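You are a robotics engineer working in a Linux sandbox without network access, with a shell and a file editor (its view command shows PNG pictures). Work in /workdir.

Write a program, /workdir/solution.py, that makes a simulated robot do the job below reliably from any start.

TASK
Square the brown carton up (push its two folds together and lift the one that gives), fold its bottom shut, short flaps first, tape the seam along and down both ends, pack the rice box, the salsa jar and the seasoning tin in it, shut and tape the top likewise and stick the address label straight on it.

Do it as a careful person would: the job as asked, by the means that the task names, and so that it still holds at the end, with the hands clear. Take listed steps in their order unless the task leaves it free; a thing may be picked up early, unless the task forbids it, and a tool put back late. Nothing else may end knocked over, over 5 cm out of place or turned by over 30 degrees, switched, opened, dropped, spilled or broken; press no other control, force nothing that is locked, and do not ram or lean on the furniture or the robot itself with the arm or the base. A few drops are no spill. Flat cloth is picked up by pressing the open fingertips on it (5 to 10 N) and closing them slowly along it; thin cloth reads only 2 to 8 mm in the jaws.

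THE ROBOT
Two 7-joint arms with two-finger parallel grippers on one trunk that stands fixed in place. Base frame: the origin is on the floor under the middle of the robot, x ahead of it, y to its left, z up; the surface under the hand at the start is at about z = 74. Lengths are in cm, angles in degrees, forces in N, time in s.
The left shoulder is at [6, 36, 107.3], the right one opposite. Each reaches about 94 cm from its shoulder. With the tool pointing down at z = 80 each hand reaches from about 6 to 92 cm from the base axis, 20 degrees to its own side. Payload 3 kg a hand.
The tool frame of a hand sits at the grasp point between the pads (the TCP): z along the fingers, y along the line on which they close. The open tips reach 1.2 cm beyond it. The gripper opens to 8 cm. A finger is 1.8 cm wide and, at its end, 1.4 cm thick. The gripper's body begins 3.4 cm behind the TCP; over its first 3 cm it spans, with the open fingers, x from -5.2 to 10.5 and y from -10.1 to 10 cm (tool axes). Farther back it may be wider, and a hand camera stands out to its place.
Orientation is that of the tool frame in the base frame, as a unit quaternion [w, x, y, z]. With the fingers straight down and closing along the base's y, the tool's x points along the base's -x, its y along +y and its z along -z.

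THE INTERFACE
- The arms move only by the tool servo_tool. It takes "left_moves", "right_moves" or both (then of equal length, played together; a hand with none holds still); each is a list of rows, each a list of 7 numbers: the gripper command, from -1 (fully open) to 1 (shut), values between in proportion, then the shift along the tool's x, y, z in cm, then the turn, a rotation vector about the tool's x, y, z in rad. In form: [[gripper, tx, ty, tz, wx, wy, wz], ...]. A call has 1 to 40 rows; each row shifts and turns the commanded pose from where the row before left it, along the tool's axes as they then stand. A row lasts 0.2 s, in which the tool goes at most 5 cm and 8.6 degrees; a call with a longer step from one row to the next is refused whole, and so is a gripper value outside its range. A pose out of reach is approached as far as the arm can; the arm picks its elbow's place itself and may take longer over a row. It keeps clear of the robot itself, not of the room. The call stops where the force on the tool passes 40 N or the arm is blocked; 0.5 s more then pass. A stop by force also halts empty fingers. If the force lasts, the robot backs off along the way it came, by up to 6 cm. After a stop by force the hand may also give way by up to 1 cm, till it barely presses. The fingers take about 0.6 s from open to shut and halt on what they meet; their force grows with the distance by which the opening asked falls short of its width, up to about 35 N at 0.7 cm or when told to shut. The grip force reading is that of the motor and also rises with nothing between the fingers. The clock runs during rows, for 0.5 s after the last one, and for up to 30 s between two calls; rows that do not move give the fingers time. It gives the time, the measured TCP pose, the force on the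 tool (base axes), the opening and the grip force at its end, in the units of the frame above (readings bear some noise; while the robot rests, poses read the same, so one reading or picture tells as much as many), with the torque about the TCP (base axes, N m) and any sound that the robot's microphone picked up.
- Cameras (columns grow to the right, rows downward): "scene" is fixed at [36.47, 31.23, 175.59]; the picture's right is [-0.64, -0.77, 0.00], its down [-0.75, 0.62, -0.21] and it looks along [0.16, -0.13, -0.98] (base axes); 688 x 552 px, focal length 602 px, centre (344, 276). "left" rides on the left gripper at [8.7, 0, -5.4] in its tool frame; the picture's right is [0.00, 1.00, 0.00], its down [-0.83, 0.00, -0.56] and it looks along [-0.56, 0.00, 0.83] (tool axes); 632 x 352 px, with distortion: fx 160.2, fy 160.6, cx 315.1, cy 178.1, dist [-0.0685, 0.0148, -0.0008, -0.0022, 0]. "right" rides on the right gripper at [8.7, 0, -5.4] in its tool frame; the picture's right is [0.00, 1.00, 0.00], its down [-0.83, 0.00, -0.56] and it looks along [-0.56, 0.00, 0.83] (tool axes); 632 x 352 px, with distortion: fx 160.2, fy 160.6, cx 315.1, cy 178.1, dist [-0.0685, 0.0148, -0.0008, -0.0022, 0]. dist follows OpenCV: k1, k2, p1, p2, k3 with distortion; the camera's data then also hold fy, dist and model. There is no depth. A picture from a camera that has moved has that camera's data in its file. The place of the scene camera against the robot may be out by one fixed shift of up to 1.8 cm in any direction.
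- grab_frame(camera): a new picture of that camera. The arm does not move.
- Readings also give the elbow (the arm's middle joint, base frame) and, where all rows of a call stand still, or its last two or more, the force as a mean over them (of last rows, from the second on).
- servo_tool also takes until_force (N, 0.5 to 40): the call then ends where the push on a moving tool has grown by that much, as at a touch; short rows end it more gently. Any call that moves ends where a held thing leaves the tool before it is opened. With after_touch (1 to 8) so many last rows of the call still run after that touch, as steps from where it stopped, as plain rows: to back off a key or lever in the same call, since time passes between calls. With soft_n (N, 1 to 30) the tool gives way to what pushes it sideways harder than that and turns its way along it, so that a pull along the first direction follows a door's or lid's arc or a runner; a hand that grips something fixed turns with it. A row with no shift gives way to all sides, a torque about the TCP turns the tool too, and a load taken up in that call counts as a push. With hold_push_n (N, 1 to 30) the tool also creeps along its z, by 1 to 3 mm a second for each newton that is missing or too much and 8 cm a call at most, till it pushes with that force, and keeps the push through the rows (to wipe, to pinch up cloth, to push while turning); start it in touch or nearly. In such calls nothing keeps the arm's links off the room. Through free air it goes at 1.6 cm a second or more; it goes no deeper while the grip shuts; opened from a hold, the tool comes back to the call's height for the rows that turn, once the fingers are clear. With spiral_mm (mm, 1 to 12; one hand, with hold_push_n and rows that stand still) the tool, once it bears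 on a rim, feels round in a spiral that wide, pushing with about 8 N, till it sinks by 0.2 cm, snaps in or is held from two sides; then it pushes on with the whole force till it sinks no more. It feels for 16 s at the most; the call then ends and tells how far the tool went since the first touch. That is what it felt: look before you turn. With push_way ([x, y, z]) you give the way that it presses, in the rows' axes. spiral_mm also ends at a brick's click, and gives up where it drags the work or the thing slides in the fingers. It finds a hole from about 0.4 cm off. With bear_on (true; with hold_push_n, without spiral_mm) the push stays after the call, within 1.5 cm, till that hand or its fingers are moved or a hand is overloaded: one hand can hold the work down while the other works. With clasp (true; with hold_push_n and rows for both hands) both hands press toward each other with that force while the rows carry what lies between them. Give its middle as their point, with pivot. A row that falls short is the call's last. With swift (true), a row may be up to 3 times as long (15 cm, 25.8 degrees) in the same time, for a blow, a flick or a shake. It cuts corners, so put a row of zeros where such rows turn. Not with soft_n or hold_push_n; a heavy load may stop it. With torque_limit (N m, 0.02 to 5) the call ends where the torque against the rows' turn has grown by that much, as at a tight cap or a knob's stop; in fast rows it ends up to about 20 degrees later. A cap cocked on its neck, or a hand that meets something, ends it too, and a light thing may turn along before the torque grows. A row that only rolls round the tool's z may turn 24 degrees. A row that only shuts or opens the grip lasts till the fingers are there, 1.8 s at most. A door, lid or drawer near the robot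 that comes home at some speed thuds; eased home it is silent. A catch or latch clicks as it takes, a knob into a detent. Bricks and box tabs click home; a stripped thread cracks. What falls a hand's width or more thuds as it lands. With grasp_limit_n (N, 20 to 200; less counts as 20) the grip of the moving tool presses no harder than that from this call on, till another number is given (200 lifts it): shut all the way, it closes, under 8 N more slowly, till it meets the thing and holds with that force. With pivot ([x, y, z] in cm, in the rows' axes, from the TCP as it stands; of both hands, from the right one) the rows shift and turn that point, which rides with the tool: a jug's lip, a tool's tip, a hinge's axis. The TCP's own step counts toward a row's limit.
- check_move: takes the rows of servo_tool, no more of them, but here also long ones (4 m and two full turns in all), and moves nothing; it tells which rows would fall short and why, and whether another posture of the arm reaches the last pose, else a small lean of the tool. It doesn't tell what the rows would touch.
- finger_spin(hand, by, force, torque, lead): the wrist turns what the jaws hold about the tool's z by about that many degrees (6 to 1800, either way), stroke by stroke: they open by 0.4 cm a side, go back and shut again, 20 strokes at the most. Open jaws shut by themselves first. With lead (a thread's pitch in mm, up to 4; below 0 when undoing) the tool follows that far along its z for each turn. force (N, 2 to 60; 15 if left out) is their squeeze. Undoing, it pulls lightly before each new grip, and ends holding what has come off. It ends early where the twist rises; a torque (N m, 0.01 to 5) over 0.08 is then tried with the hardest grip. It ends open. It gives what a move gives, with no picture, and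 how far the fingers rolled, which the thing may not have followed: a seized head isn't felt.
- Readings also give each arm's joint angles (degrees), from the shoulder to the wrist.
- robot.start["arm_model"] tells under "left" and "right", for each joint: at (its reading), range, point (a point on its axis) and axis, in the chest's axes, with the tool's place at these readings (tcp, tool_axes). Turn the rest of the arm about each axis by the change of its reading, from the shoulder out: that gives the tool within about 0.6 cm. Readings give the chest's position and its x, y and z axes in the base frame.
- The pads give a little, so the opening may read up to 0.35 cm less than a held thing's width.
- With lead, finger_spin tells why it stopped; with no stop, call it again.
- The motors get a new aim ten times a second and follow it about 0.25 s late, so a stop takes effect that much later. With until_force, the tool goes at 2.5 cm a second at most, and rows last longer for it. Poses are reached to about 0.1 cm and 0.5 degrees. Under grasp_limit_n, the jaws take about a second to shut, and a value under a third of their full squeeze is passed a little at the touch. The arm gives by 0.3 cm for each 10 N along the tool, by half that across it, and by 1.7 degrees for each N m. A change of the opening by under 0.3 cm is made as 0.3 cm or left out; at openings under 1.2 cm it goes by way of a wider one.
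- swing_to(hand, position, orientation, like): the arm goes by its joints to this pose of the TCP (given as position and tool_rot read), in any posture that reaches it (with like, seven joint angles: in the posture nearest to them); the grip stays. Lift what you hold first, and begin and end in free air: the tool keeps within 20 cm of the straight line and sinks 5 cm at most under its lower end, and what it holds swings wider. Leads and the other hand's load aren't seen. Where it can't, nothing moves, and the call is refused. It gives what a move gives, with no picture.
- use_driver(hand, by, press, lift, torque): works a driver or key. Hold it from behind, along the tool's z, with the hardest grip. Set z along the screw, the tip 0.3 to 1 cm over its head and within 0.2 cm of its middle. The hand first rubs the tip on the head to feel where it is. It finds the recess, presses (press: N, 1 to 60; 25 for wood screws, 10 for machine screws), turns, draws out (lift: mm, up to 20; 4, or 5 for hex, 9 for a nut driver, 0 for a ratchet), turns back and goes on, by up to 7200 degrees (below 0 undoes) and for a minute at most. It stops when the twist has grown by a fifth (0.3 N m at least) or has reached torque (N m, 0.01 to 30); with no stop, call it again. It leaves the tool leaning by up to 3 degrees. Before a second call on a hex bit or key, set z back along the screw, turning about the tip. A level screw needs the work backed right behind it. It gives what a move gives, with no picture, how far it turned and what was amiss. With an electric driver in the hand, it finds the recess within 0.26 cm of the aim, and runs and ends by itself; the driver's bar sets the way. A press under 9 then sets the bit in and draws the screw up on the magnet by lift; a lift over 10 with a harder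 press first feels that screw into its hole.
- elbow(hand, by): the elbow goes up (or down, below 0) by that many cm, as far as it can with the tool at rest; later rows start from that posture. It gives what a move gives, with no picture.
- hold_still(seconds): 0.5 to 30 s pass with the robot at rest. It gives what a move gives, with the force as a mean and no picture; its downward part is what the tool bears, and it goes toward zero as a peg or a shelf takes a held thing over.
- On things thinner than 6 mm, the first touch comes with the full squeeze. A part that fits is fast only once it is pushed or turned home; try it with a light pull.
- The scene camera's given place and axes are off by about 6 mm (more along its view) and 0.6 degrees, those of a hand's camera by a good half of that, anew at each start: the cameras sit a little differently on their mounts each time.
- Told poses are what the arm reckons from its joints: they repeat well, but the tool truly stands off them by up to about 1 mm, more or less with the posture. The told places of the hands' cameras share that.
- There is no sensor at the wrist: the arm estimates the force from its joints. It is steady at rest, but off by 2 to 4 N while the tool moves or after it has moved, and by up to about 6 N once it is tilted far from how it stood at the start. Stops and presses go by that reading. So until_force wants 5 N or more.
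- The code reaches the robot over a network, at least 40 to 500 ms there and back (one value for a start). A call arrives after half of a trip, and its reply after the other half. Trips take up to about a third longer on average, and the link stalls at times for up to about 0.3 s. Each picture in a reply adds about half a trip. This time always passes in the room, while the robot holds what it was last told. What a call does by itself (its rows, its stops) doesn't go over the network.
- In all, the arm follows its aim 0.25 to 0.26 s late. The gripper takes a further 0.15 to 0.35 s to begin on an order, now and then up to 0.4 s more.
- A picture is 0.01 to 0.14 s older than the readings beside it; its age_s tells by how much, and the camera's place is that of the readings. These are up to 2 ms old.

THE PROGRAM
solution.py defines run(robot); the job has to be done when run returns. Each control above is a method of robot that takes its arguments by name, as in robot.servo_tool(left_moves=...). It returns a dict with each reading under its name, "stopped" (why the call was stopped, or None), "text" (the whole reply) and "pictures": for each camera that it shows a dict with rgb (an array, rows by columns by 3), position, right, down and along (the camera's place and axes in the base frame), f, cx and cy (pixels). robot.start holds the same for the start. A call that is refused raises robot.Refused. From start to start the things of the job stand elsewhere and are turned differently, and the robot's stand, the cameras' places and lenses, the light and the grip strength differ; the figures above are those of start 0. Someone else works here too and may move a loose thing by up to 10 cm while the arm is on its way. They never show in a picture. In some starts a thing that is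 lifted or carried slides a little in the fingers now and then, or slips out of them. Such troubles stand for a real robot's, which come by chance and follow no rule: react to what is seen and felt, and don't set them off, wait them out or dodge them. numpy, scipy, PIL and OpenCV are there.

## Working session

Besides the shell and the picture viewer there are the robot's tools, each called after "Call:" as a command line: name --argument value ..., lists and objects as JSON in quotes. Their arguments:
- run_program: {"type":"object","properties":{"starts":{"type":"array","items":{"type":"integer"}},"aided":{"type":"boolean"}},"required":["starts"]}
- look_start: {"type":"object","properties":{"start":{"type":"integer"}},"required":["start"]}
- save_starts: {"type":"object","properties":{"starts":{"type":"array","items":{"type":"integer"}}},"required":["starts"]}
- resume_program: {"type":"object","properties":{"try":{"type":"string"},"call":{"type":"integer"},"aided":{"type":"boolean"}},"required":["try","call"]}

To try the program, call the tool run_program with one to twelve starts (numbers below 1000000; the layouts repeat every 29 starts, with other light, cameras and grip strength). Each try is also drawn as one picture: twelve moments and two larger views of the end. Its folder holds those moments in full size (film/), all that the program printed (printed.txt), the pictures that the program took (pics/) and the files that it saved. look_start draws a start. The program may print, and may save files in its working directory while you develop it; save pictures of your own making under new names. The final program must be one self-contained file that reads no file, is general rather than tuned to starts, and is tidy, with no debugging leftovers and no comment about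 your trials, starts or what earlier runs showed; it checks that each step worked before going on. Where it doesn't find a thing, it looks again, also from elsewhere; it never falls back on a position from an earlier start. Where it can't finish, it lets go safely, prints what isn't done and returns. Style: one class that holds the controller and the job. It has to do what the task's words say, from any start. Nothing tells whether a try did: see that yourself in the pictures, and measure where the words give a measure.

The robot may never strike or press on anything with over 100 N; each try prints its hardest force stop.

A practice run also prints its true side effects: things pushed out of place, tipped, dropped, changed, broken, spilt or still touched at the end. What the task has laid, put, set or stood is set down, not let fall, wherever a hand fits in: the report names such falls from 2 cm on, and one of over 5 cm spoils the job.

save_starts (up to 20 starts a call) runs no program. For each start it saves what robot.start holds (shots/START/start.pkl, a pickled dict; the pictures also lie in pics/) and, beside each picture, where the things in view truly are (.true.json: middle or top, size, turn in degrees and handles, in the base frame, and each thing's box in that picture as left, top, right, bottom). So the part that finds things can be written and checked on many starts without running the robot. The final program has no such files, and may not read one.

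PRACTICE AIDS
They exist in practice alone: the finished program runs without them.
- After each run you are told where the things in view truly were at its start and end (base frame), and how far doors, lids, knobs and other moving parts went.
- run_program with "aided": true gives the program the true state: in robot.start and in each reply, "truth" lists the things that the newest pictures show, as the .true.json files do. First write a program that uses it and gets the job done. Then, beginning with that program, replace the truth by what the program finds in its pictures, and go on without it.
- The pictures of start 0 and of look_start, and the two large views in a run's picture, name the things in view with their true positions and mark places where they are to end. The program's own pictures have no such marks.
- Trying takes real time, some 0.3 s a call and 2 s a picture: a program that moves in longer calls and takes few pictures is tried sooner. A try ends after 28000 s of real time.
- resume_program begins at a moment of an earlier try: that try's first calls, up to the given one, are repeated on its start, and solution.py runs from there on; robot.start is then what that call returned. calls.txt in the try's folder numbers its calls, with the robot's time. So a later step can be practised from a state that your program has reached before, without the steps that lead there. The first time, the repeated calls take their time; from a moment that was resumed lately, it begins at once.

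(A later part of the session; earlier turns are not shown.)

```bash
cd /workdir; cat src/d_job.py
```

```text
    # Seeing

    def snap(self, hand):
        picture = self.note(self.robot.grab_frame(camera=hand))["pictures"][hand]
        view = make_view(picture, self.pose(hand)[:3, :3] @ self.mounts[hand])
        view = unhidden(view, np.concatenate([self.robot_balls(each) for each in HANDS]))
        return balanced(view, self.others(), self.table)

    def look(self, centre, height=HIGH):
        """The views of both hands, from left and right above a point."""
        centre = centre[:2] * min(1, 70 / np.linalg.norm(centre[:2]))
        above = frame((*centre, np.degrees(np.arctan2(centre[1], centre[0])) / 2), height)
        self.opening = {hand: OPEN for hand in HANDS}
        poses = {hand: above @ shift(-2.5, 20 * SIDE[hand]) @ turn(Y, 10) @ pointing(-Z, -X) for hand in HANDS}
        self.enter({hand: [self.gate(hand, pose)] for hand, pose in poses.items()}, self.obstacles())
        return [self.snap(hand) for hand in HANDS]

    def track(self, views, name, least=SEEN):
        """Bring a thing's place up to date if the views show it well enough, and tell whether they do."""
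        model, old = self.model(name), self.places[name]
        place, merit = fit(views, model, [old])
        if merit < WELL_SEEN:
            found = search(views, model, old, 22, self.others(name), self.table)
            if found[1] > max(merit + 0.1, FAIRLY_SEEN):
                place, merit = found
        if merit > least:
            period = 360 if model in ("gun", "label", "leaflet", "jar lying", "tin lying") else 180
            self.places[name] = np.array([*place[:2], old[2] + wrap(place[2] - old[2], period)])
        return merit > least

    def still_there(self, hands, name):
        """Look at a thing from where the hands are, and tell whether it is where it was."""
        before = self.places[name]
        seen = self.track([self.snap(hand) for hand in hands], name)
        return seen and np.linalg.norm((self.places[name] - before) * (1, 1, 0.05 * (self.model(name) != "jar"))) < 1.5

    def seek(self, names, centre, views):
        """Find things, looking from further places until each is seen well, and give the last views."""
        merits = {}
        for offset in GLANCES:
            views = views[-2:] + self.look(centre[:2] + offset)
            for name in names:
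                if merits.get(name, 0) < WELL_SEEN:
                    place, merit = search(views, self.model(name), centre + offset, 62, self.others(name), self.table)
                    if merit > merits.get(name, SEEN):
                        self.places[name], merits[name] = place, merit
            if len(merits) == len(names) and min(merits.values()) > FAIRLY_SEEN:
                break
        missing = [name for name in names if name not in merits and name != "leaflet"]
        if missing:
            raise RuntimeError("not found: " + ", ".join(missing))
        return views[-2:]

    def survey(self):
        """Find the carton, then the table's near edge, the other things and the other edges."""
        self.places, self.table = {}, AHEAD
        first = self.seek(["carton"], np.array([55, 5]), [])
        self.table = around(self.others(), 6)
        views = self.look(self.places["carton"])
        self.track(views, "carton")
        self.places["carton"][2] = wrap(self.places["carton"][2] + flat_turn(views, self.places["carton"]))
        first = [balanced(view, self.others(), self.table) for view in first]
        self.table = table_of(views, self.others())[:1]
        self.seek(THINGS, self.places["carton"][:2], first)
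        self.table = table_of(views, self.others())

    def identify(self, views, name, centre, radius):
        """Look for a thing that may have fallen over, and tell whether the views show it."""
        found = {model: search(views, model, centre, radius, self.others(name), self.table)
                 for model in MODELS if model.startswith(name)}
        model = max(found, key=lambda each: found[each][1])
        self.places.pop(name, None)
        if found[model][1] > FAIRLY_SEEN:
            self.places[name], self.fallen[name] = found[model][0], model
        return name in self.places

    def find(self, name):
        """A thing's place; if it has got lost, look all over the table."""
        centres = self.places["carton"][:2] + GLANCES
        if name in self.places or any(self.identify(self.look(centre, HIGH + 4), name, centre, 62) for centre in centres):
            return self.places[name]
        raise RuntimeError(f"the {name} is lost")

    def inspect(self, *states):
        """Look at the carton, and take the one of these states that it shows best."""
        height = max(HIGH, TABLE + 18 + max(bounds(state)[1][2] for state in states))
        for offset in GLANCES:
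            views = self.look(self.places["carton"][:2] + offset, height)
            self.state = max(states, key=lambda state: fit(views, state, [self.places["carton"]])[1])
            if self.track(views, "carton"):
                for name in THINGS[1:]:
                    if name in self.places:
                        self.track(views, name, WELL_SEEN)
                return views
        raise RuntimeError("the carton is not as it should be")

    # Choosing where to work

    def support(self, points):
        """How far the outermost of some points lies inside the table's edge."""
        return -(np.asarray(points)[..., :2] @ self.table[:, :2].T + self.table[:, 2]).max()

    def spots(self):
        """Places for the carton on the table, each with a first cost."""
        start, corners = self.places["carton"], box(both_ways(LONG), both_ways(WIDE), (0,))
        for place in box(range(40, 73, 2), range(-40, 31, 2), range(-48, 37, 6)):
            support = self.support(apply(frame(place), corners))
            if support > -3:
                yield place, (np.linalg.norm((place - start)[:2]) / 25 + abs(place[2] - start[2]) / 100
                              + (max(2 - support, 0) / 3) ** 2 + ((place[2] - 0.4 * (place[1] - 10)) / 14) ** 2)

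    def too_near(self, place):
        """The goods that a hand could not pick up beside the carton at a place."""
        room = [block(frame(place), (-25, -20, -1), (25, 20, 1))]
        return {name for name in GOODS if name in self.places and clearance(np.array([*self.places[name][:2], TABLE, 0]), room) < 0}

    def in_the_way(self, pose, task):
        return {name for name in GOODS if name in self.places and name not in task.without
                and clearance(placed(pose, task.balls), blocks_of({self.model(name): self.places[name]})).min() < 0.6}

    def costs(self, penalty, place, tasks, carrying):
        """Rate a place step by step, for tasks in the carton's frame and for carrying it there."""
        shoulders = np.array([self.arms[hand]["points"][1] for hand in HANDS])
        reach = np.concatenate([np.linalg.norm(apply(frame(place), task.wrists[hand]) - shoulder, axis=1)
                                for task in tasks for hand, shoulder in zip(HANDS, shoulders)])
        yield penalty + (max(reach.max() - 70, 0) / 3) ** 2 + (max(27 - reach.min(), 0) / 2) ** 2
        aside = self.too_near(place)
        cost = 3 * len(aside)
        for index, (pose, task) in enumerate(stages(place, tasks, carrying), 1):
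            blocking = self.in_the_way(pose, task) - aside
            aside |= blocking
            balls, blocks = placed(pose, task.balls), self.obstacles("carton", *task.without, *aside)
            cost += 3 * len(blocking) + crowding(clearance(balls, blocks).min(), 1.5)
            cost += crowding((np.linalg.norm(balls[:, :2] - shoulders[:, None, :2], axis=-1) - balls[:, 3]).min() - 11, 4)
            if index >= len(tasks) or cost >= UNFIT:
                yield cost
                cost = 0
        for pose, task in reversed(list(stages(place, tasks, carrying))):
            cost = self.effort(ways_of(task.script, pose), self.obstacles("carton", *task.without, *aside))
            yield cost / 2 + UNFIT * (cost > 10)

    def settle(self, *groups):
        """Choose among options (penalty, place, tasks, carrying), take goods out of the way, and carry the carton there."""
        _, place, tasks, carrying = self.choose(*(((option, self.costs(*option)) for option in group) for group in groups))
        chosen = list(stages(place, tasks, carrying))
        for name in sorted(self.too_near(place).union(*(self.in_the_way(*stage) for stage in chosen))):
            self.set_aside(name, place, np.concatenate([placed(pose, task.balls) for pose, task in chosen]))
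        if carrying:
            self.carry(carrying().script, place)
        return tasks

    def choose(self, *groups):
        """The best option of the first group that has one."""
        for options in groups:
            choice = cheapest(options)
            if choice is not None:
                return choice
        raise RuntimeError("there is no room for it within reach")

    # The carton

    def approach(self, script, pose=shift(z=TABLE)):
        """Play the first move of a script, which brings the hands near the carton."""
        self.enter(ways_of(script, pose), self.obstacles("carton"))
        self.play(script[:1], pose)
        place = self.places["carton"]
        if self.state == "flat" and not self.still_there(HANDS, "carton"):
            raise RuntimeError("the carton has been moved")
        self.places["carton"] = place       # it was measured better from above

    def perform(self, scripts, opening=OPEN):
        """Play that one of some scripts which suits the carton's place best."""
        pose, blocks = frame(self.places["carton"]), self.obstacles("carton")
        script = min(scripts, key=lambda each: self.effort(ways_of(each, pose), blocks, True))
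        self.opening = {hand: opening for hand in HANDS}
        self.approach(script, pose)
        self.play(script[1:], pose)

    def carry(self, script, end):
        """Play a script that clasps the carton, if both hands then feel it between them."""
        self.opening = {hand: OPEN for hand in HANDS}
        self.approach(script)
        self.play(script[1:2])
        free = self.force("left") - self.force("right")
        self.play(script[2:3])
        across = (self.aim["left"] - self.aim["right"])[:3, 3]
        if (self.force("left") - self.force("right") - free) @ across < 4 * np.linalg.norm(across):
            self.play(script[1::-1])
            raise RuntimeError("the hands do not feel the carton")
        try:
            self.play(script[3:-2])
        except RuntimeError:
            ways = ways_of(script[:-2])
            done = np.argmin([np.linalg.norm(pose - self.aim["left"]) for pose in ways["left"]])
            self.move({hand: way[done::-1] for hand, way in ways.items()}, 1, 5, jolts=2)
            raise
        self.places["carton"] = np.array(end)
        self.play(script[-2:])

    def square(self):
        start, zero = self.places["carton"], np.zeros(3)
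        tasks = {lean: [task_of(squaring(lean)), task_of(turning(zero, zero, 1))] for lean in (0, 12)}
        stays = [(lean / 12, start, tasks[lean], None) for lean in tasks]

        def slides():
            clasps = sorted((sum(self.costs(abs(offset) / 7, start, [task_of(sliding(zero, zero, bearing, offset, 0))], None)),
                             bearing, offset) for bearing in (0, 90, 180) for offset in (0, -7, 7))
            for (end, cost), (extra, *clasp), delay in itertools.product(self.spots(), clasps[:4], (0, 0.5)):
                if extra < UNFIT and (delay == 0 or abs(end[2] - start[2]) > 30):
                    yield cost + extra / 4, end, tasks[12], partial(carrying_task, sliding, "flat", start, end, *clasp, delay)

        script = self.settle(stays, slides())[0].script
        self.inspect("flat")
        self.perform([script], 4)

    def roll(self, quarter, choices):
        """Roll the carton by a quarter turn, to a place that suits one of some lists of tasks."""
        self.settle((cost, end, tasks, partial(carrying_task, turning, self.state, self.places["carton"], end, quarter))
                    for end, cost in self.spots() for tasks in choices)

    def upturn(self):
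        tape = task_of(sum(taping(UPTURNED), []), ["gun"], GUN_BALLS)
        onward = task_of(turning(np.zeros(3), np.zeros(3), 2))
        self.roll(1, [[onward, task_of(script), tape] for script in either_way(folding_bottom())])

    def turn_over(self):
        tape = task_of(sum(taping(UPRIGHT), []), ["gun", *GOODS], GUN_BALLS)
        last = task_of(turning(np.zeros(3), np.zeros(3), 3))
        self.roll(2 if self.state == "bottom taped" else 3,
                  [[last, task_of(spread), task_of(fold, GOODS), tape]
                   for fold, spread in zip(either_way(folding_top()), either_way(spreading()))])

    # The gun and the goods

    def grasp_options(self, name, hands, onward=None, leans=(0,)):
        """The options (hand, grasp, width, opening) of taking a thing, rated also for the way onward."""
        pose, blocks = frame(self.places[name]), self.obstacles(name)

        def grasp_costs(cost, hand, grasp, width, opening):
            way = stretch({hand: [shift(z=6) @ pose @ grasp, pose @ grasp]}, 1, 10)[hand]
            yield cost + np.linalg.norm(pose[:3, 3] - self.arms[hand]["points"][1]) / 15
            yield sum(crowding(gap + 0.5, 1.7) for gap in (clearance(hand_balls(way, opening), blocks).min(), (opening - width) / 2))
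            yield self.effort({hand: way[[0, -1]]}, blocks)
            yield self.effort({hand: onward(grasp, width)}, self.obstacles(name, "carton")) if onward else 0

        for hand, (cost, grasp, width), room in itertools.product(hands, grasps(self.model(name), leans), (2.4, 1.4, 0.7)):
            option = hand, grasp, width, min(width + room, OPEN)
            yield option, grasp_costs(cost, *option)

    def pick(self, name, *how):
        """Take a thing up in the way that suits best."""
        for _ in range(6):
            hand, grasp, width, opening = self.choose(self.grasp_options(name, *how))
            pose = frame(self.places[name]) @ grasp
            self.enter_alone(hand, [shift(z=8) @ pose, pose], opening, self.obstacles(name))
            if self.close_in(hand, name, grasp):
                self.grip(0, hand)
                if abs(self.width(hand) - width) < 0.6:
                    self.held = Held(hand, name, self.places.pop(name), grasp, width)
                    self.load[hand] = GUN_BALLS if name == "gun" else placed(np.linalg.inv(grasp), lattice(*bounds(self.model(name))))
                    self.go(hand, shift(z=2) @ self.aim[hand], step=1, rest=1)
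                    self.go(hand, shift(z=9) @ self.aim[hand], step=2)
                    return self.held
                self.grip(opening, hand)
            self.go(hand, at_height(self.aim[hand], TABLE + 24))
            self.identify([self.snap(hand)], name, self.places[name], 22)
            self.find(name)
        raise RuntimeError(f"the {name} could not be grasped")

    def close_in(self, hand, name, grasp):
        """Lower the open hand round a thing, looking twice on the way. False if it is no longer there."""
        top = TABLE + bounds(self.model(name))[1][2] + TIP
        self.go(hand, at_height(frame(self.places[name]) @ grasp, top + 6), step=3, rest=1)
        if not self.still_there([hand], name):
            return False
        pose = frame(self.places[name]) @ grasp
        self.go(hand, at_height(pose, top + 1), step=3, rest=1)
        return self.still_there([hand], name) and not self.go(hand, pose, step=0.5, until_force=8)

    def holding(self):
        return self.width(self.held.hand) > self.held.width - 0.6

    def set_down(self, pose, room, untried=False):
        """Bring the held thing above a pose of the hand, lower it until it stands, and let go."""
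        hand, name, _, _, width = self.held
        above = shift(z=12 if name == "gun" else 20) @ pose
        self.enter({hand: [above, pose]}, self.obstacles("carton"))
        self.go(hand, above)
        if not self.holding():
            raise RuntimeError(f"the {name} has slipped out")
        self.go(hand, shift(z=2.5) @ pose, step=2.5, rest=2)
        if self.go(hand, shift(z=-0.4 - untried) @ pose, step=0.3, until_force=7):
            self.go(hand, shift(z=0.15) @ self.aim[hand])
        elif untried:
            self.table = np.r_[self.table, around(self.others(), 0)]
            raise RuntimeError(f"there is no table under the {name}")
        self.grip(width + room, hand)
        self.held, self.load[hand] = None, ()
        self.go(hand, self.aim[hand] @ shift(z=-3), step=1)
        self.go(hand, shift(z=12) @ self.aim[hand])

    def put_back(self):
        name, place = self.held.name, self.home if self.held.name == "gun" else self.held.place
        self.set_down(frame(place) @ self.held.grasp, 2.4)
        self.places[name] = place

    def take_gun(self):
        """Pick up the gun. It belongs where it lay first, or where someone else has since moved it."""
        before = self.find("gun")
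        place = self.pick("gun", ["right"]).place
        if self.home is None or np.linalg.norm((place - before)[:2]) > 3:
            self.home = place

    def gun_is_home(self):
        off = self.find("gun") - self.home
        return np.hypot(*off[:2]) < 3 and abs(wrap(off[2])) < 18

    def return_gun(self):
        if not self.gun_is_home():
            self.take_gun()
            self.put_back()
            self.inspect(self.state)

    def set_aside(self, name, work, swept):
        """Move one of the goods to a free place on the table that is within reach and well away from the work."""
        here, blocks, leans = self.places[name], self.obstacles(name), (0, 35, -35)
        size, swept = np.linalg.norm(bounds(self.model(name))[1][:2]), swept[swept[:, 2] < TABLE + 15]
        shoulders = {hand: self.arms[hand]["points"][1, :2] for hand in HANDS}
        packers = [hand for hand in HANDS if np.linalg.norm(shoulders[hand] - work[:2]) < 78]
        hand = self.choose(*(self.grasp_options(name, hands, None, leans) for hands in (packers, HANDS)))[0]
        needed = [shoulders[each] for each in ([hand] if hand in packers else HANDS)]

        def spot_costs(place):
            reach = np.linalg.norm(place[:2] - needed, axis=1)
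            yield (np.linalg.norm(place - here) / 30 + (max(42 - np.linalg.norm((place - work)[:2]), 0) / 6) ** 2
                   + (max(reach.max() - 64, 32 - reach.min(), 0) / 5) ** 2 + crowding(self.support(place) - size - 1, 4))
            room = np.array([(*place[:2], TABLE + 3, size + 2), (*place[:2], TABLE + 20, 11)])
            yield crowding(clearance(room, blocks).min(), 6)
            yield crowding((np.linalg.norm(swept[:, :2] - place[:2], axis=1) - swept[:, 3]).min() - size, 6)

        spots = [np.array([x, y, here[2]]) for x in range(24, 91, 2) for y in range(-80, 81, 2)]
        place = self.choose((spot, spot_costs(spot)) for spot in spots)
        held = self.pick(name, [hand], lambda grasp, _: [frame(place, z) @ grasp for z in (TABLE + 20, TABLE)], leans)
        self.set_down(frame(place) @ held.grasp, 2.4, untried=True)
        self.places[name] = place

    def tape(self, hinge):
        parts, start = taping(hinge), self.places["carton"]
        tasks = [task_of(sum(parts, []), ["gun"], GUN_BALLS)]
        self.settle([(0, start, tasks, None)],
                    ((cost, end, tasks, partial(carrying_task, shoving, self.state, start, end, hinge)) for end, cost in self.spots()))
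        if self.places["carton"] is not start:
            self.inspect(self.state)
        pose = frame(self.places["carton"])
        self.take_gun()
        self.opening["left"], straight = OPEN, self.width("right")
        self.enter(ways_of(sum(parts, []), pose), self.obstacles("carton"))
        if self.width("right") > straight + 0.08:
            raise RuntimeError("the gun has turned in the fingers")
        self.play(parts[0], pose)
        offset = np.zeros(3)
        for part, direction, give in zip(parts[1:], (-pose[:3, 0], -Z, pose[:3, 0]), (0.15, 0.08, 0.2)):
            self.bear(direction, give, first=part is parts[1])
            offset += direction * (((self.aim["right"] - pose @ part[0][1][0][1])[:3, 3] - offset) @ direction)
            if part is parts[-1]:       # turning in the fingers, the gun has lowered its roller
                offset[2] += 7 * (self.width("right") - straight)
            self.play(part, pose, offset)
        self.put_back()

    def bear(self, direction, give, first):
        """Press the roller on a face, until the turning gun has spread the fingers so far at most.

        At first, press only until tape unrolls.
        """
        heard, width = len(self.sounds), self.width("right")
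        self.feel("right", direction, 6.5, lambda: self.width("right") > width + give or (
            first and any("rip" in sound for sound in self.sounds[heard:])))

    def taped(self, before, state):
        """Tell by sight whether tape runs along the seam and down both ends."""
        views, pose, top = self.inspect(state, before), frame(self.places["carton"]), bounds(state)[1][2]
        self.state = before
        if not shows_tape(views, pose, [(x, top) for x in np.linspace(-10.5, 10.5, 15)]):
            return False
        for end in (-1, 1):
            hand, _ = self.enter_best([[pose @ shift(end * LONG, 0, top + 9) @ turn(Z, yaw) @ shift(4 * end) @ pointing(-Z, end * X)]
                                       for yaw in (0, -45, 45)], OPEN)
            if not shows_tape([self.snap(hand)], pose, [(end * (LONG + SKIN), top - down) for down in (1.2, 2.2, 3.2)]):
                return False
        self.state = state
        return True

    def pack(self, name):
        def onward(grasp, width):
            end = frame(self.places["carton"]) @ stowing(name, grasp, width)
            return [shift(z=20) @ end, end]

        self.find(name)
        if cheapest(self.grasp_options(name, HANDS, onward)) is None:
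            self.set_aside(name, self.places["carton"], placed(frame(self.places["carton"]), lattice(*bounds(self.state))))
        held = self.pick(name, HANDS, onward)
        self.set_down(onward(held.grasp, held.width)[1], 1.2)

    def packed(self, name):
        area = filling(self.inspect("spread"), frame(self.places["carton"]))
        if area < self.filled + 11:
            return False
        self.filled = area
        self.places.pop(name, None)
        return True

    # The label

    def stick_label(self):
        """Peel the label off its feeder by the overhang, and lay it on the carton from its far end on."""
        feeder, carton = frame(self.places["label"]), frame(self.places["carton"])

        def label_costs(hand, tilt, side):
            way, blocks = feeder @ peeling(tilt, side), self.obstacles("label")
            yield abs(tilt - 45) / 10 + crowding(clearance(hand_balls(way), blocks).min(), 1.5)
            yield self.effort({hand: way}, blocks)
            yield self.effort({hand: carton @ laying(side)}, self.obstacles("carton"))

        hand, tilt, side = self.choose((option, label_costs(*option))
                                       for option in itertools.product(HANDS, (37, 45, 53), (1, -1)))
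        way = feeder @ peeling(tilt, side)
        self.enter_alone(hand, way, 4.6, self.obstacles("label"))
        self.go(hand, way[0], rest=1)
        if not self.still_there([hand], "label"):
            raise RuntimeError("the label is not where it was")
        self.go(hand, way[1], step=1, rest=1)
        self.grip(1.4, hand)
        self.go(hand, way[2], step=0.4)
        self.grip(0, hand)
        self.go(hand, *way[3:], step=0.7)
        self.load[hand] = [(0, 0, z, 3) for z in (4, 8)]
        way = carton @ laying(side)
        self.enter({hand: way}, self.obstacles("carton"))
        self.load[hand] = ()
        for _ in range(3):      # it may cling to the finger rather than to the carton
            self.grip(0, hand)
            self.go(hand, way[0], rest=3)
            self.go(hand, *way[1:-3], step=0.4, rest=5)
            self.opening[hand] = 1.4
            self.go(hand, way[-3], rest=4)
            self.go(hand, *way[-2:], step=0.4)
            self.go(hand, shift(z=12) @ way[-1], rest=1)
            if self.label_place([self.snap(hand)]) is not None:
                return

    def label_place(self, views=None):
        """The label's place, if it is seen lying straight on the carton."""
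        views = views or self.inspect("top taped")
        place = self.places["carton"]
        found, merit = fit(views, "stuck label", [(*(frame(place) @ LABEL_PLACE)[:2, 3], place[2])])
        return found if merit > SEEN and abs(wrap(found[2] - place[2], 180)) < 10 else None

    def press_label(self):
        """Dab the label down all over; wiping would drag the carton along."""
        pose = frame(self.label_place(), TABLE + UPRIGHT + SKIN + TIP)
        hand, way = self.enter_best([[pose @ shift(x, 0, 1) @ pointing(-Z, side * X) for x in np.linspace(4.6, -4.6, 5)]
                                     for side in (1, -1)], 0)
        for opening, spots in ((0, way), (4, way[::-1])):
            self.grip(opening, hand)
            for spot in spots:
                self.go(hand, spot, shift(z=-0.6) @ spot, step=1, rest=1)
                self.feel(hand, -Z, 7)
                self.go(hand, spot, step=1)

    # The job

    def get_clear(self, hand):
        """Back off and rise. An arm that is folded up has to reach out before it can rise or swing."""
        self.aim[hand] = self.pose(hand)
        self.shunned[hand].append(self.joints(hand))
        out = (self.aim[hand][:3, 3] - self.arms[hand]["points"][1]) * (1, 1, 0)
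        for length in (0, 7):
            with contextlib.suppress(*self.troubles):
                self.go(hand, shift(*length * out / np.linalg.norm(out)) @ self.aim[hand] @ shift(z=-2), step=1, jolts=2)
                self.rise(hand)
                if self.aim[hand][0, 3] < 33:
                    above = at_height(self.aim[hand], HIGH + 8)
                    self.go(hand, above, shift(42 - above[0, 3]) @ above)
                return

    def let_go(self):
        """After a mishap, get both hands clear, and put back what they hold or find what they have lost."""
        for _ in range(4):
            for hand in HANDS:
                self.get_clear(hand)
            with contextlib.suppress(*self.troubles):
                if self.held and self.holding():
                    return self.put_back()
                lost, self.held, self.load = self.held, None, {hand: () for hand in HANDS}
                return lost and self.find(lost.name)

    def attempt(self, step, worked):
        """Do a step until it is seen to have worked; give the last trouble if it never does."""
        self.shunned = {hand: [] for hand in HANDS}
        for _ in range(6):
            trouble = "it does not look done"
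            for action in (step, worked, worked, worked):
                try:
                    done = action()
                except self.troubles as error:
                    done, trouble = None, str(error)
                    self.let_go()
                if self.held or (action is worked and done is not None):
                    break
            if done or done is None:
                break
        return None if done else trouble

    def became(self, before, after):
        self.inspect(after, before)
        return self.state == after

    def steps(self):
        """The steps of the job: what each is, how it is done, and how it is checked."""
        def perform(script):
            return partial(self.perform, either_way(script))

        def became(*states):
            return partial(self.became, *states)

        return_gun = "put the tape gun back", self.return_gun, self.gun_is_home
        return [("find the things", self.survey, lambda: len(self.table) > 1 and "gun" in self.places),
                ("square the carton up", self.square, became("flat", "tall")),
                ("stand it on its top", self.upturn, became("tall", "tube")),
                ("fold its bottom", perform(folding_bottom()), became("tube", "bottom folded")),
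                ("tape its bottom", partial(self.tape, UPTURNED), partial(self.taped, "bottom folded", "bottom taped")),
                return_gun,
                ("turn it on its side", self.turn_over, became("bottom taped", "on its side")),
                ("turn it upright", self.turn_over, became("on its side", "open")),
                ("spread its top flaps", perform(spreading()), became("open", "spread")),
                *((f"pack the {name}", partial(self.pack, name), partial(self.packed, name)) for name in GOODS),
                ("fold its top", perform(folding_top()), became("spread", "top folded")),
                ("tape its top", partial(self.tape, UPRIGHT), partial(self.taped, "top folded", "top taped")),
                return_gun,
                ("lay the label on it", self.stick_label, lambda: self.label_place() is not None),
                ("press the label down", self.press_label, lambda: self.label_place() is not None)]

    def work(self):
        steps = self.steps()
        for index, (_, step, worked) in enumerate(steps):
            trouble = self.attempt(step, worked)
            if trouble:
                print(f"Not done ({trouble}):", "; ".join(what for what, _, _ in steps[index:]))
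                return


def run(robot):
    Packer(robot).work()
```

```bash
cd /workdir; cat src/c_motion.py; cat src/a_head.py
```

```text
class Packer:
    """The controller of the two arms, and the job."""

    def __init__(self, robot):
        self.robot = robot
        self.reading = robot.start
        self.sounds = []
        self.arms = {hand: self.arm_model(hand) for hand in HANDS}
        self.aim = {hand: self.pose(hand) for hand in HANDS}
        self.opening = {hand: OPEN for hand in HANDS}
        self.load = {hand: () for hand in HANDS}
        self.mounts = {hand: mount_error(robot.start["pictures"][hand], self.pose(hand)) for hand in HANDS}
        self.state = "flat"     # the model that the carton now has
        self.places = {}        # of the things that stand on the table
        self.fallen = {}        # the models of goods that have fallen over
        self.table = AHEAD
        self.held = None
        self.home = None        # where the gun belongs
        self.filled = 0         # the area that the packed goods show
        self.shunned = {hand: [] for hand in HANDS}
        self.troubles = RuntimeError, robot.Refused

    # Readings

    def note(self, reply):
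        if "left_position" in reply:
            self.reading = reply
        self.sounds += [line for line in reply.get("text", "").splitlines() if line.startswith("heard")]
        return reply

    def pose(self, hand):
        pose = shift(*self.reading[hand + "_position"])
        pose[:3, :3] = Rotation.from_quat(np.roll(self.reading[hand + "_tool_rot"], -1)).as_matrix()
        return pose

    def force(self, hand):
        return np.array(self.reading[hand + "_force"])

    def width(self, hand):
        return self.reading[hand + "_grip_width"]

    def joints(self, hand):
        return np.array(self.reading[hand + "_joint angles"], float)

    # Kinematics, for many postures at once

    def arm_model(self, hand):
        start = self.robot.start
        model = start["arm_model"][hand]
        chest = shift(*start["chest position"])
        chest[:3, :3] = np.array(start["chest axes"]).T
        tool = shift(*model["tcp"])
        tool[:3, :3] = Rotation.from_matrix(np.array(model["tool_axes"]).T).as_matrix()
        axes = np.array(model["axis"]) @ chest[:3, :3].T
        axes /= np.linalg.norm(axes, axis=1, keepdims=True)
        return {"zero": np.array(model["at"]), "range": np.array(model["range"]).T, "axes": axes,
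                "points": apply(chest, model["point"]), "tool": chest @ tool,
                "cross": np.cross(np.eye(3), axes[:, None])}

    def forward(self, hand, postures):
        """The tool's poses, and a point on each joint's axis and that axis."""
        arm = self.arms[hand]
        angles = (postures - arm["zero"])[:, :, None, None]
        steps = np.eye(3) + sin(angles) * arm["cross"] + (1 - cos(angles)) * (arm["cross"] @ arm["cross"])
        link = np.tile(np.eye(4), (len(postures), 1, 1))
        points, axes = np.empty((2, len(postures), 7, 3))
        for i in range(7):
            points[:, i] = link[:, :3, :3] @ arm["points"][i] + link[:, :3, 3]
            axes[:, i] = link[:, :3, :3] @ arm["axes"][i]
            link[:, :3, :3] = link[:, :3, :3] @ steps[:, i]
            link[:, :3, 3] = points[:, i] - link[:, :3, :3] @ arm["points"][i]
        return link @ arm["tool"], points, axes

    def inverse(self, hand, postures, goal, rounds=4):
        """Move the postures to a pose by the least turn of the joints, as the robot does."""
        (low, high), free = self.arms[hand]["range"], 1
        for left in range(rounds, -1, -1):
            tool, points, axes = self.forward(hand, postures)
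            spin = Rotation.from_matrix(goal[..., :3, :3] @ tool[:, :3, :3].transpose(0, 2, 1)).as_rotvec()
            error = np.c_[(goal[..., :3, 3] - tool[:, :3, 3]) / 100, spin]
            miss = np.linalg.norm(error, axis=1)
            if not left or miss.max() < 1e-3:
                return postures, miss
            slopes = jacobian(tool, points, axes) * free
            square = slopes.transpose(0, 2, 1) @ slopes + 1e-4 * np.eye(6)
            change = (slopes @ np.linalg.solve(square, error[..., None]))[..., 0]
            change *= np.minimum(1, 0.4 / (np.abs(change).max(1, keepdims=True) + 1e-9))
            postures = postures + np.degrees(change)
            free = np.where((postures < low) | (postures > high), 0.05, 1)[:, :, None]
            postures = np.clip(postures, low, high)

    def sweep(self, hand, starts, ends):
        """The postures and the tool's poses along swings from starts to ends."""
        postures = np.linspace(starts, ends, 7, axis=-2)
        return postures, self.forward(hand, postures.reshape(-1, 7))[0].reshape(*postures.shape[:-1], 4, 4)

    def routes(self, hand, starts, ends, halvings=2):
        """The postures to swing through from starts to ends, so that the tool keeps near the straight line."""
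        if not halvings:
            return np.stack([starts, ends], 1)
        postures, tools = self.sweep(hand, starts, ends)
        astray = stray(tools) > 0.6
        tools[:, 3, :3, 3] = tools[:, ::6, :3, 3].mean(1)
        middles = np.where(astray[:, None], self.inverse(hand, postures[:, 3], tools[:, 3], 10)[0], postures[:, 3])
        return np.concatenate([self.routes(hand, starts, middles, halvings - 1)[:, :-1],
                               self.routes(hand, middles, ends, halvings - 1)], 1)

    def arm_balls(self, hand, postures):
        """Balls that fill an arm from the shoulder to the wrist; the forearm bulges to one side."""
        tool, points, axes = self.forward(hand, postures.reshape(-1, 7))
        shoulder, elbow, wrist = points[:, 1], points[:, 3], points[:, 4]
        upper, fore, bulge = (-SIDE[hand] * axes[:, i] for i in (2, 4, 5))
        balls = [(shoulder + upper * length, 7.5) for length in (-10, 0, 12, 24)]
        balls += [(elbow + axes[:, 3] * out, 6.3) for out in (-5, 5)]
        balls += [(wrist - fore * back + bulge * out, radius) for back, out, radius in (
            (27, 0, 6.2), (19, 3, 5.8), (13, 8, 3.8), (7, 9, 3.8), (0, 7, 5.2), (0, 0, 5.2))]
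        balls += [(tool[:, :3, 3] - tool[:, :3, 2] * back, 4.7) for back in (17, 24)]
        balls = np.stack([np.c_[centre, np.full(len(centre), radius)] for centre, radius in balls], 1)
        return balls.reshape(postures.shape[:-1] + balls.shape[1:])

    def robot_balls(self, hand):
        return np.r_[self.arm_balls(hand, self.joints(hand)), hand_balls(self.pose(hand), self.width(hand))]

    # Planning

    def model(self, name):
        return self.state if name == "carton" else self.fallen.get(name, name)

    def others(self, *names):
        """The models and places of all things but the named ones."""
        return {self.model(name): place for name, place in self.places.items() if name not in names}

    def obstacles(self, *names):
        return blocks_of(self.others(*names))

    def seeds(self, hand, pose):
        """A spread of postures that reach a pose."""
        postures = np.random.default_rng(0).uniform((-100, -60, -100, 40, -130, -20, -170),
                                                    (100, 70, 100, 160, 130, 160, 100), (90, 7))
        postures, miss = self.inverse(hand, postures, pose, 25)
        postures = postures[miss < 3e-3]
        return postures[np.unique(np.round(postures / 20), axis=0, return_index=True)[1]]

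    def rate(self, hand, postures, way, blocks):
        """Follow a filled way from each posture; give the costs and the joints along it."""
        track, worst = [], np.zeros(len(postures))
        for pose in way:
            postures, miss = self.inverse(hand, postures, pose)
            track.append(postures)
            worst = np.maximum(worst, miss)
        track = np.stack(track, 1)
        low, high = self.arms[hand]["range"]
        margin = np.minimum(track - low, high - track)
        margin[..., 3] = np.minimum(track[..., 3] - 26, 180 - track[..., 3])
        arm = self.arm_balls(hand, track)
        balls = arm[:, :, 4:]
        gap = np.minimum(clearance(balls, blocks), balls[..., 2] - balls[..., 3] - TABLE)
        cost = sum(3 * (np.clip(1 - margin / wanted, 0, None) ** 2).sum(-1) for wanted in (22, 10))
        cost += crowding(gap.min(-1), 3)
        cost += crowding(np.linalg.norm((arm[:, :, 2] - arm[:, :, 8])[..., :3], axis=-1) - 18.3, 4)     # forearm to upper arm
        ease = np.linalg.svd(jacobian(*self.forward(hand, track.reshape(-1, 7))), compute_uv=False)[:, -1]
        cost += crowding(ease.reshape(cost.shape) - 0.04, 0.06)     # near a singularity the force reading is wrong
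        cost += 0.5 * (np.clip(36 - SIDE[hand] * balls[:, :, :2, 1].mean(-1), 0, None) / 30) ** 2
        cost += 0.5 * (np.clip(130 - balls[:, :, :2, 2].mean(-1), 0, None) / 25) ** 2
        cost += (np.clip(15 - track[..., 5], 0, None) / 12) ** 2        # a straight wrist spins round
        cost[:, [0, -1]] += (np.clip(np.abs(track[:, [0, -1], 4]) - 115, 0, None) / 8) ** 2     # a twisted one cannot swing
        for posture in self.shunned[hand]:
            cost += 3 * np.exp(-(np.abs(track - posture).max(-1) / 20) ** 2)
        return cost.max(1) + np.where(worst > 5e-3, UNFIT + 100 * worst, 0), track

    def gate(self, hand, pose):
        """The pose above all things from which a hand comes to a pose, drawn in if that is too far out."""
        pose = at_height(pose, max(HIGH, pose[2, 3]))
        out = pose[:3, 3] - 27 * pose[:3, 2] - self.arms[hand]["points"][1]
        spare = np.sqrt(max(66 ** 2 - out[2] ** 2, 0)) / np.hypot(*out[:2])
        return shift(*out[:2] * min(spare - 1, 0)) @ pose

    def postures(self, hand, way, blocks, transit):
        """The postures in which to begin a way: (cost, joints along the way, straight there)."""
        seeds = self.seeds(hand, way[0])
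        if not len(seeds):
            return []
        penalty = np.zeros(len(seeds))
        if transit:
            here, others = self.gate(hand, self.aim[hand]), self.obstacles()
            now = self.inverse(hand, self.joints(hand)[None], here, 8)[0]
            routes = self.routes(hand, now + 0 * seeds, seeds)
            sweep, tools = self.sweep(hand, routes[:, :-1], routes[:, 1:])
            balls = np.concatenate([hand_balls(tools, OPEN, self.load[hand]), self.arm_balls(hand, sweep)[..., 4:, :]], -2)
            gap = np.minimum(clearance(balls, others), balls[..., 2] - balls[..., 3] - TABLE - 8).min((1, 2, 3))
            penalty = 0.5 + np.abs(np.diff(routes, axis=1)).max(2).sum(1) / 300 + crowding(gap, 4) / 2
            penalty += 3 * stray(tools).max(1) ** 4
            lead = stretch({hand: [here, way[0]]}, 5, 12)[hand]
            cost, track = self.rate(hand, now, lead, others)
            cost += crowding(clearance(hand_balls(lead, OPEN, self.load[hand]), others).min(), 1)
            seeds, penalty = np.r_[track[:, -1], seeds], np.r_[np.maximum(cost - 2.5, 0), penalty]
        cost, track = self.rate(hand, seeds, way, blocks)
        cost += penalty
        return [(cost[i], track[i], transit and i == 0) for i in np.argsort(cost) if cost[i] < UNFIT]

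    def plans(self, ways, blocks, transit=True):
        """The arms' postures for ways played together, best first: (cost, {hand: option})."""
        ways = stretch({hand: [self.gate(hand, way[0]), *way] for hand, way in ways.items()}, 6, 14)
        options = [[(*option, self.arm_balls(hand, option[1])[:, 2:]) for option in self.postures(hand, way, blocks, transit)]
                   for hand, way in ways.items()]
        resting = [self.robot_balls(hand)[None] for hand in HANDS if transit and hand not in ways]
        gates = [hand_balls(way[:1], OPEN, self.load[hand]) for hand, way in ways.items()]
        near = crowding(apart(*gates) - 1.5, 3) if len(gates) > 1 else 0
        queue = sorted((near + sum(option[0] for option in choice), index, False, choice)
                       for index, choice in enumerate(itertools.product(*options)))
        while queue and queue[0][0] < UNFIT:
            cost, index, whole, choice = heapq.heappop(queue)
            bodies = [option[3] for option in choice] + resting
            if whole or len(bodies) == 1:
                yield cost, {hand: option[1:3] for hand, option in zip(ways, choice)}
            else:
                heapq.heappush(queue, (cost + crowding(apart(*bodies) - 2.5, 5), index, True, choice))

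    def effort(self, ways, blocks, transit=False):
        return next(self.plans(ways, blocks, transit), [UNFIT])[0]

    # Motion

    def rows(self, ways, rest=0):
        rows = {}
        for hand, way in ways.items():
            steps = np.linalg.inv(way[:-1]) @ way[1:]
            steps = np.c_[steps[:, :3, 3], Rotation.from_matrix(steps[:, :3, :3]).as_rotvec()]
            steps = np.r_[steps, np.zeros((rest, 6))]
            rows[hand + "_moves"] = np.c_[np.full(len(steps), 1 - 2 * self.opening[hand] / OPEN), steps].tolist()
        return rows

    def in_reach(self, ways):
        """Ask the robot whether it can follow the ways from its present postures."""
        count = len(next(iter(ways.values())))
        kept = np.unique(np.linspace(0, count - 1, 40).round().astype(int))
        rows = self.rows({hand: np.array([self.aim[hand], *np.array(way)[kept]]) for hand, way in ways.items()})
        misses = re.findall(r"short by ([\d.]+) cm and ([\d.]+) deg", self.robot.check_move(**rows)["text"])
        return all(float(length) < 0.5 and float(angle) < 3 for length, angle in misses)

    def move(self, ways, step=4.0, angle=8.0, rest=0, jolts=0, **options):
        """Play ways from the commanded poses on, a step in 0.2 s, going on after so many stops by force."""
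        ways = stretch({hand: [self.aim[hand], *way] for hand, way in ways.items()}, step, angle)
        rows = self.rows(ways, rest)
        for first in range(0, len(next(iter(rows.values()))), 40):
            part = {name: moves[first:first + 40] for name, moves in rows.items()}
            stopped = self.note(self.robot.servo_tool(**part, **options))["stopped"]
            if stopped:
                break
        for hand, way in ways.items():
            off, give = np.linalg.inv(way[-1]) @ self.pose(hand), 1 + np.linalg.norm(self.force(hand)) / 12
            if not stopped and (np.linalg.norm(off[:3, 3]) > give or np.trace(off[:3, :3]) < 1 + 2 * cos(6)):
                stopped = f"the {hand} hand fell short"
        for hand, way in ways.items():
            self.aim[hand] = self.pose(hand) if stopped else way[-1]
        row = re.search(r"row (\d+).*force", stopped or "")
        if row and jolts:
            left = {hand: way[min(first + int(row[1]), len(way) - 1):] for hand, way in ways.items()}
            return self.move(left, step / 2, angle, rest, jolts - 1)
        if stopped and "until_force" not in options:
            raise RuntimeError(stopped)
        return stopped

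    def go(self, hand, *way, **options):
        return self.move({hand: way}, **options)

    def play(self, script, pose=shift(z=TABLE), offset=(0, 0, 0)):
        """Play a script in the frame of a pose, with the right hand's way shifted by an offset."""
        poses = {"left": pose, "right": shift(*offset) @ pose}
        for step, pairs in script:
            here = [np.linalg.inv(poses[hand]) @ self.aim[hand] for hand in HANDS]
            ways = ways_of([(step, [here, *pairs])], np.eye(4))
            self.move({hand: poses[hand] @ way[1:] for hand, way in ways.items()}, step, 7, rest=2, jolts=1)

    def feel(self, hand, direction, force, enough=bool):
        """Go on in small steps until the hand pushes with a force, or until it is enough otherwise."""
        free = self.force(hand)
        for _ in range(22):
            self.go(hand, shift(*0.2 * direction) @ self.aim[hand], rest=1)
            if (free - self.force(hand)) @ direction > force or enough():
                return
        raise RuntimeError(f"the {hand} hand feels nothing")

    def grip(self, opening, *hands):
        self.opening.update({hand: min(opening, OPEN) for hand in hands})
        self.move({hand: [self.aim[hand]] for hand in hands}, rest=4)

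    def rise(self, *hands):
        low = {hand: [self.gate(hand, self.aim[hand])] for hand in hands if self.aim[hand][2, 3] < HIGH - 0.5}
        if low:
            self.move(low)

    def enter(self, ways, blocks):
        """Bring the hands high above the beginnings of their ways, in postures that suit the ways."""
        self.rise(*ways)
        refusal = "it is out of reach"
        gates = {hand: self.gate(hand, way[0]) for hand, way in ways.items()}
        for _, chosen in list(itertools.islice(self.plans(ways, blocks), 12)):
            try:
                for hand, (track, straight) in chosen.items():
                    if not straight:
                        self.swing(hand, gates[hand], track[0])
                self.move({hand: [gates[hand]] for hand in ways})
                if self.in_reach(ways):
                    return
            except self.troubles as error:
                refusal = str(error)
                if "force" in refusal or "held thing" in refusal:
                    break
        raise RuntimeError(refusal)

    def park(self, hand):
        self.enter({hand: [shift(36, 42 * SIDE[hand], HIGH + 3) @ pointing(-Z, -X)]}, self.obstacles())

    def enter_alone(self, hand, way, opening, blocks):
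        self.park(OTHER[hand])
        self.opening[hand] = min(opening, OPEN)
        self.enter({hand: way}, blocks)

    def enter_best(self, ways, opening):
        """Bring either hand to the beginning of that one of some ways near the carton which suits it best."""
        blocks = self.obstacles("carton")
        hand, way = min(itertools.product(HANDS, ways), key=lambda pair: self.effort(dict([pair]), blocks))
        self.enter_alone(hand, way, opening, blocks)
        self.go(hand, way[0], rest=1)
        return hand, way

    def swing(self, hand, pose, posture):
        """Go to a pose by the joints, stopping where the route bends."""
        route = self.routes(hand, self.joints(hand)[None], posture[None])[0]
        stops = route[1:-1][np.abs(np.diff(route, 2, axis=0)).max(1) > 0.1]
        for pose, posture in (*zip(self.forward(hand, stops)[0], stops), (pose, posture)):
            reply = self.note(self.robot.swing_to(
                hand=hand, position=pose[:3, 3].tolist(), like=posture.tolist(),
                orientation=np.roll(Rotation.from_matrix(pose[:3, :3]).as_quat(), 1).tolist()))
            self.aim[hand] = self.pose(hand) if reply["stopped"] else pose
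            if reply["stopped"]:
                raise RuntimeError(reply["stopped"])
"""Erect a carton, tape its bottom, pack it, tape its top and label it.

Lengths are in cm and angles in degrees. A pose is a 4 x 4 matrix, a way is a list of poses, and
a place is (x, y, yaw) on the table.
"""
import collections
import contextlib
import heapq
import itertools
import re
import time
from functools import partial

import cv2
import numpy as np
from scipy.spatial import ConvexHull
from scipy.spatial.transform import Rotation

HANDS = ("left", "right")
SIDE = {"left": 1, "right": -1}
OTHER = {"left": "right", "right": "left"}
X, Y, Z = np.eye(3)
TABLE = 74.0
HIGH = 112.0            # a hand at this height is above everything on the table
TIP = 1.2               # the fingertips reach this far beyond the TCP
OPEN = 8.0
UNFIT = 20.0            # a plan that costs this much cannot be carried out
AHEAD = np.array([(-1, 0, 20)])     # a half plane (a, b, c) holds the points with ax + by + c < 0


def shift(x=0.0, y=0.0, z=0.0):
    pose = np.eye(4)
    pose[:3, 3] = x, y, z
    return pose


def turn(axis, angle):
    pose = np.eye(4)
    pose[:3, :3] = Rotation.from_rotvec(np.asarray(axis) * np.radians(angle)).as_matrix()
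    return pose


def frame(place, z=TABLE):
    return shift(place[0], place[1], z) @ turn(Z, place[2])


def pointing(fingers, camera):
    """The tool's orientation with its fingers and its camera's side along these unit vectors."""
    pose = np.eye(4)
    pose[:3, :3] = np.column_stack([camera, np.cross(fingers, camera), fingers])
    return pose


def at_height(pose, z):
    return shift(z=z - pose[2, 3]) @ pose


def apply(pose, points):
    return np.asarray(points) @ np.swapaxes(pose[..., :3, :3], -1, -2) + pose[..., None, :3, 3]


def wrap(angle, period=360):
    return (angle + period / 2) % period - period / 2


def sin(angle):
    return np.sin(np.radians(angle))


def cos(angle):
    return np.cos(np.radians(angle))


def stretch(ways, step, angle):
    """Fill in ways that are played together, so that no step or turn is longer than given."""
    filled = {hand: [way[0]] for hand, way in ways.items()}
    for ends in zip(*(zip(way, way[1:]) for way in ways.values())):
        moves = [(b[:3, 3] - a[:3, 3], Rotation.from_matrix(a[:3, :3].T @ b[:3, :3]).as_rotvec())
                 for a, b in ends]
        count = int(np.ceil(max(max(np.linalg.norm(move) / step, np.degrees(np.linalg.norm(spin)) / angle)
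                                for move, spin in moves) - 1e-6)) or 1
        shares = np.arange(1, count + 1)[:, None] / count
        for way, (a, _), (move, spin) in zip(filled.values(), ends, moves):
            poses = np.tile(a, (count, 1, 1))
            poses[:, :3, 3] += shares * move
            poses[:, :3, :3] = a[:3, :3] @ Rotation.from_rotvec(shares * spin).as_matrix()
            way.extend(poses)
    return {hand: np.array(way) for hand, way in filled.items()}


def jacobian(tool, points, axes):
    """The tool's shift in metres and its turn, for a turn of each joint."""
    return np.concatenate([np.cross(axes, tool[:, None, :3, 3] - points) / 100, axes], 2)


def stray(poses):
    """How far a swing through these poses leaves the straight line, as a share of what the robot allows."""
    points = poses[..., :3, 3]
    line = np.linspace(points[..., 0, :], points[..., -1, :], points.shape[-2], axis=-2)
    return np.maximum(np.linalg.norm(points - line, axis=-1).max(-1) / 20, (line[..., 2].min(-1) - points[..., 2].min(-1)) / 5)


def block(pose, low, high):
    """An obstacle: a box between two corners in the axes of a pose."""
    low, high = np.array(low, float), np.array(high, float)
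    return np.linalg.inv(pose @ shift(*(low + high) / 2)), (high - low) / 2


def clearance(balls, blocks):
    """The gap between each ball (x, y, z, radius) and the nearest block."""
    gap = np.full(balls.shape[:-1], 99.0)
    for inverse, half in blocks:
        out = np.abs(balls[..., :3] @ inverse[:3, :3].T + inverse[:3, 3]) - half
        gap = np.minimum(gap, np.linalg.norm(np.maximum(out, 0), axis=-1) + np.minimum(out.max(-1), 0))
    return gap - balls[..., 3]


def apart(first, second):
    """The least gap between two sets of balls as they move."""
    a, b = first[:, :, None], second[:, None]
    return (np.linalg.norm(a[..., :3] - b[..., :3], axis=-1) - a[..., 3] - b[..., 3]).min()


def crowding(gap, wanted):
    """A cost that rises as a gap falls below the wanted one, and rules out an overlap."""
    return 4 * np.clip(1 - gap / wanted, 0, None) ** 2 + UNFIT * (gap < 0)


def cheapest(options):
    """The best of some (choice, costs), or None.

    The costs are iterators, read only as far as needed. The longer the search lasts, the more it
    favours the options that it knows most about.
    """
    heaps = collections.defaultdict(list)
    heaps[0] = sorted((next(costs), index, choice, costs) for index, (choice, costs) in enumerate(options))
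    begun = time.process_time()
    while any(heaps.values()) and time.process_time() < begun + 150:
        haste = 0.4 + (time.process_time() - begun) / 12
        depth = min((depth for depth in heaps if heaps[depth]), key=lambda depth: heaps[depth][0][0] - haste * depth)
        total, index, choice, costs = heapq.heappop(heaps[depth])
        if total < UNFIT:
            cost = next(costs, None)
            if cost is None:
                return choice
            heapq.heappush(heaps[depth + 1], (total + cost, index, choice, costs))
    return None


def hand_balls(poses, opening=OPEN, load=()):
    """Balls that fill the gripper, its camera, the wrist and a load at each of the poses."""
    balls = [(0, y, z, radius) for y in np.linspace(-8.1, 8.1, 7) for z, radius in ((-5.5, 2.1), (-9, 2.5))]
    balls += [(-3.5, 0, -6.5, 1.9), (8.9, 0, -6.8, 2.0), (5, 0, -9, 1.4),
              (0, 0, -14, 4.6), (0, 0, -19, 4.8), (0, 0, -24, 4.8)]
    for side in (1, -1):
        balls += [(0, side * (opening / 2 + out), z, radius)
                  for out, z, radius in ((0.6, 0.3, 0.9), (0.8, -1.0, 0.95), (1.5, -2.4, 1.2))]
    return placed(np.asarray(poses), np.array([*balls, *load]))


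def placed(poses, balls):
    centres = apply(poses, balls[:, :3])
    return np.concatenate([centres, np.broadcast_to(balls[:, 3:], centres.shape[:-1] + (1,))], -1)
```

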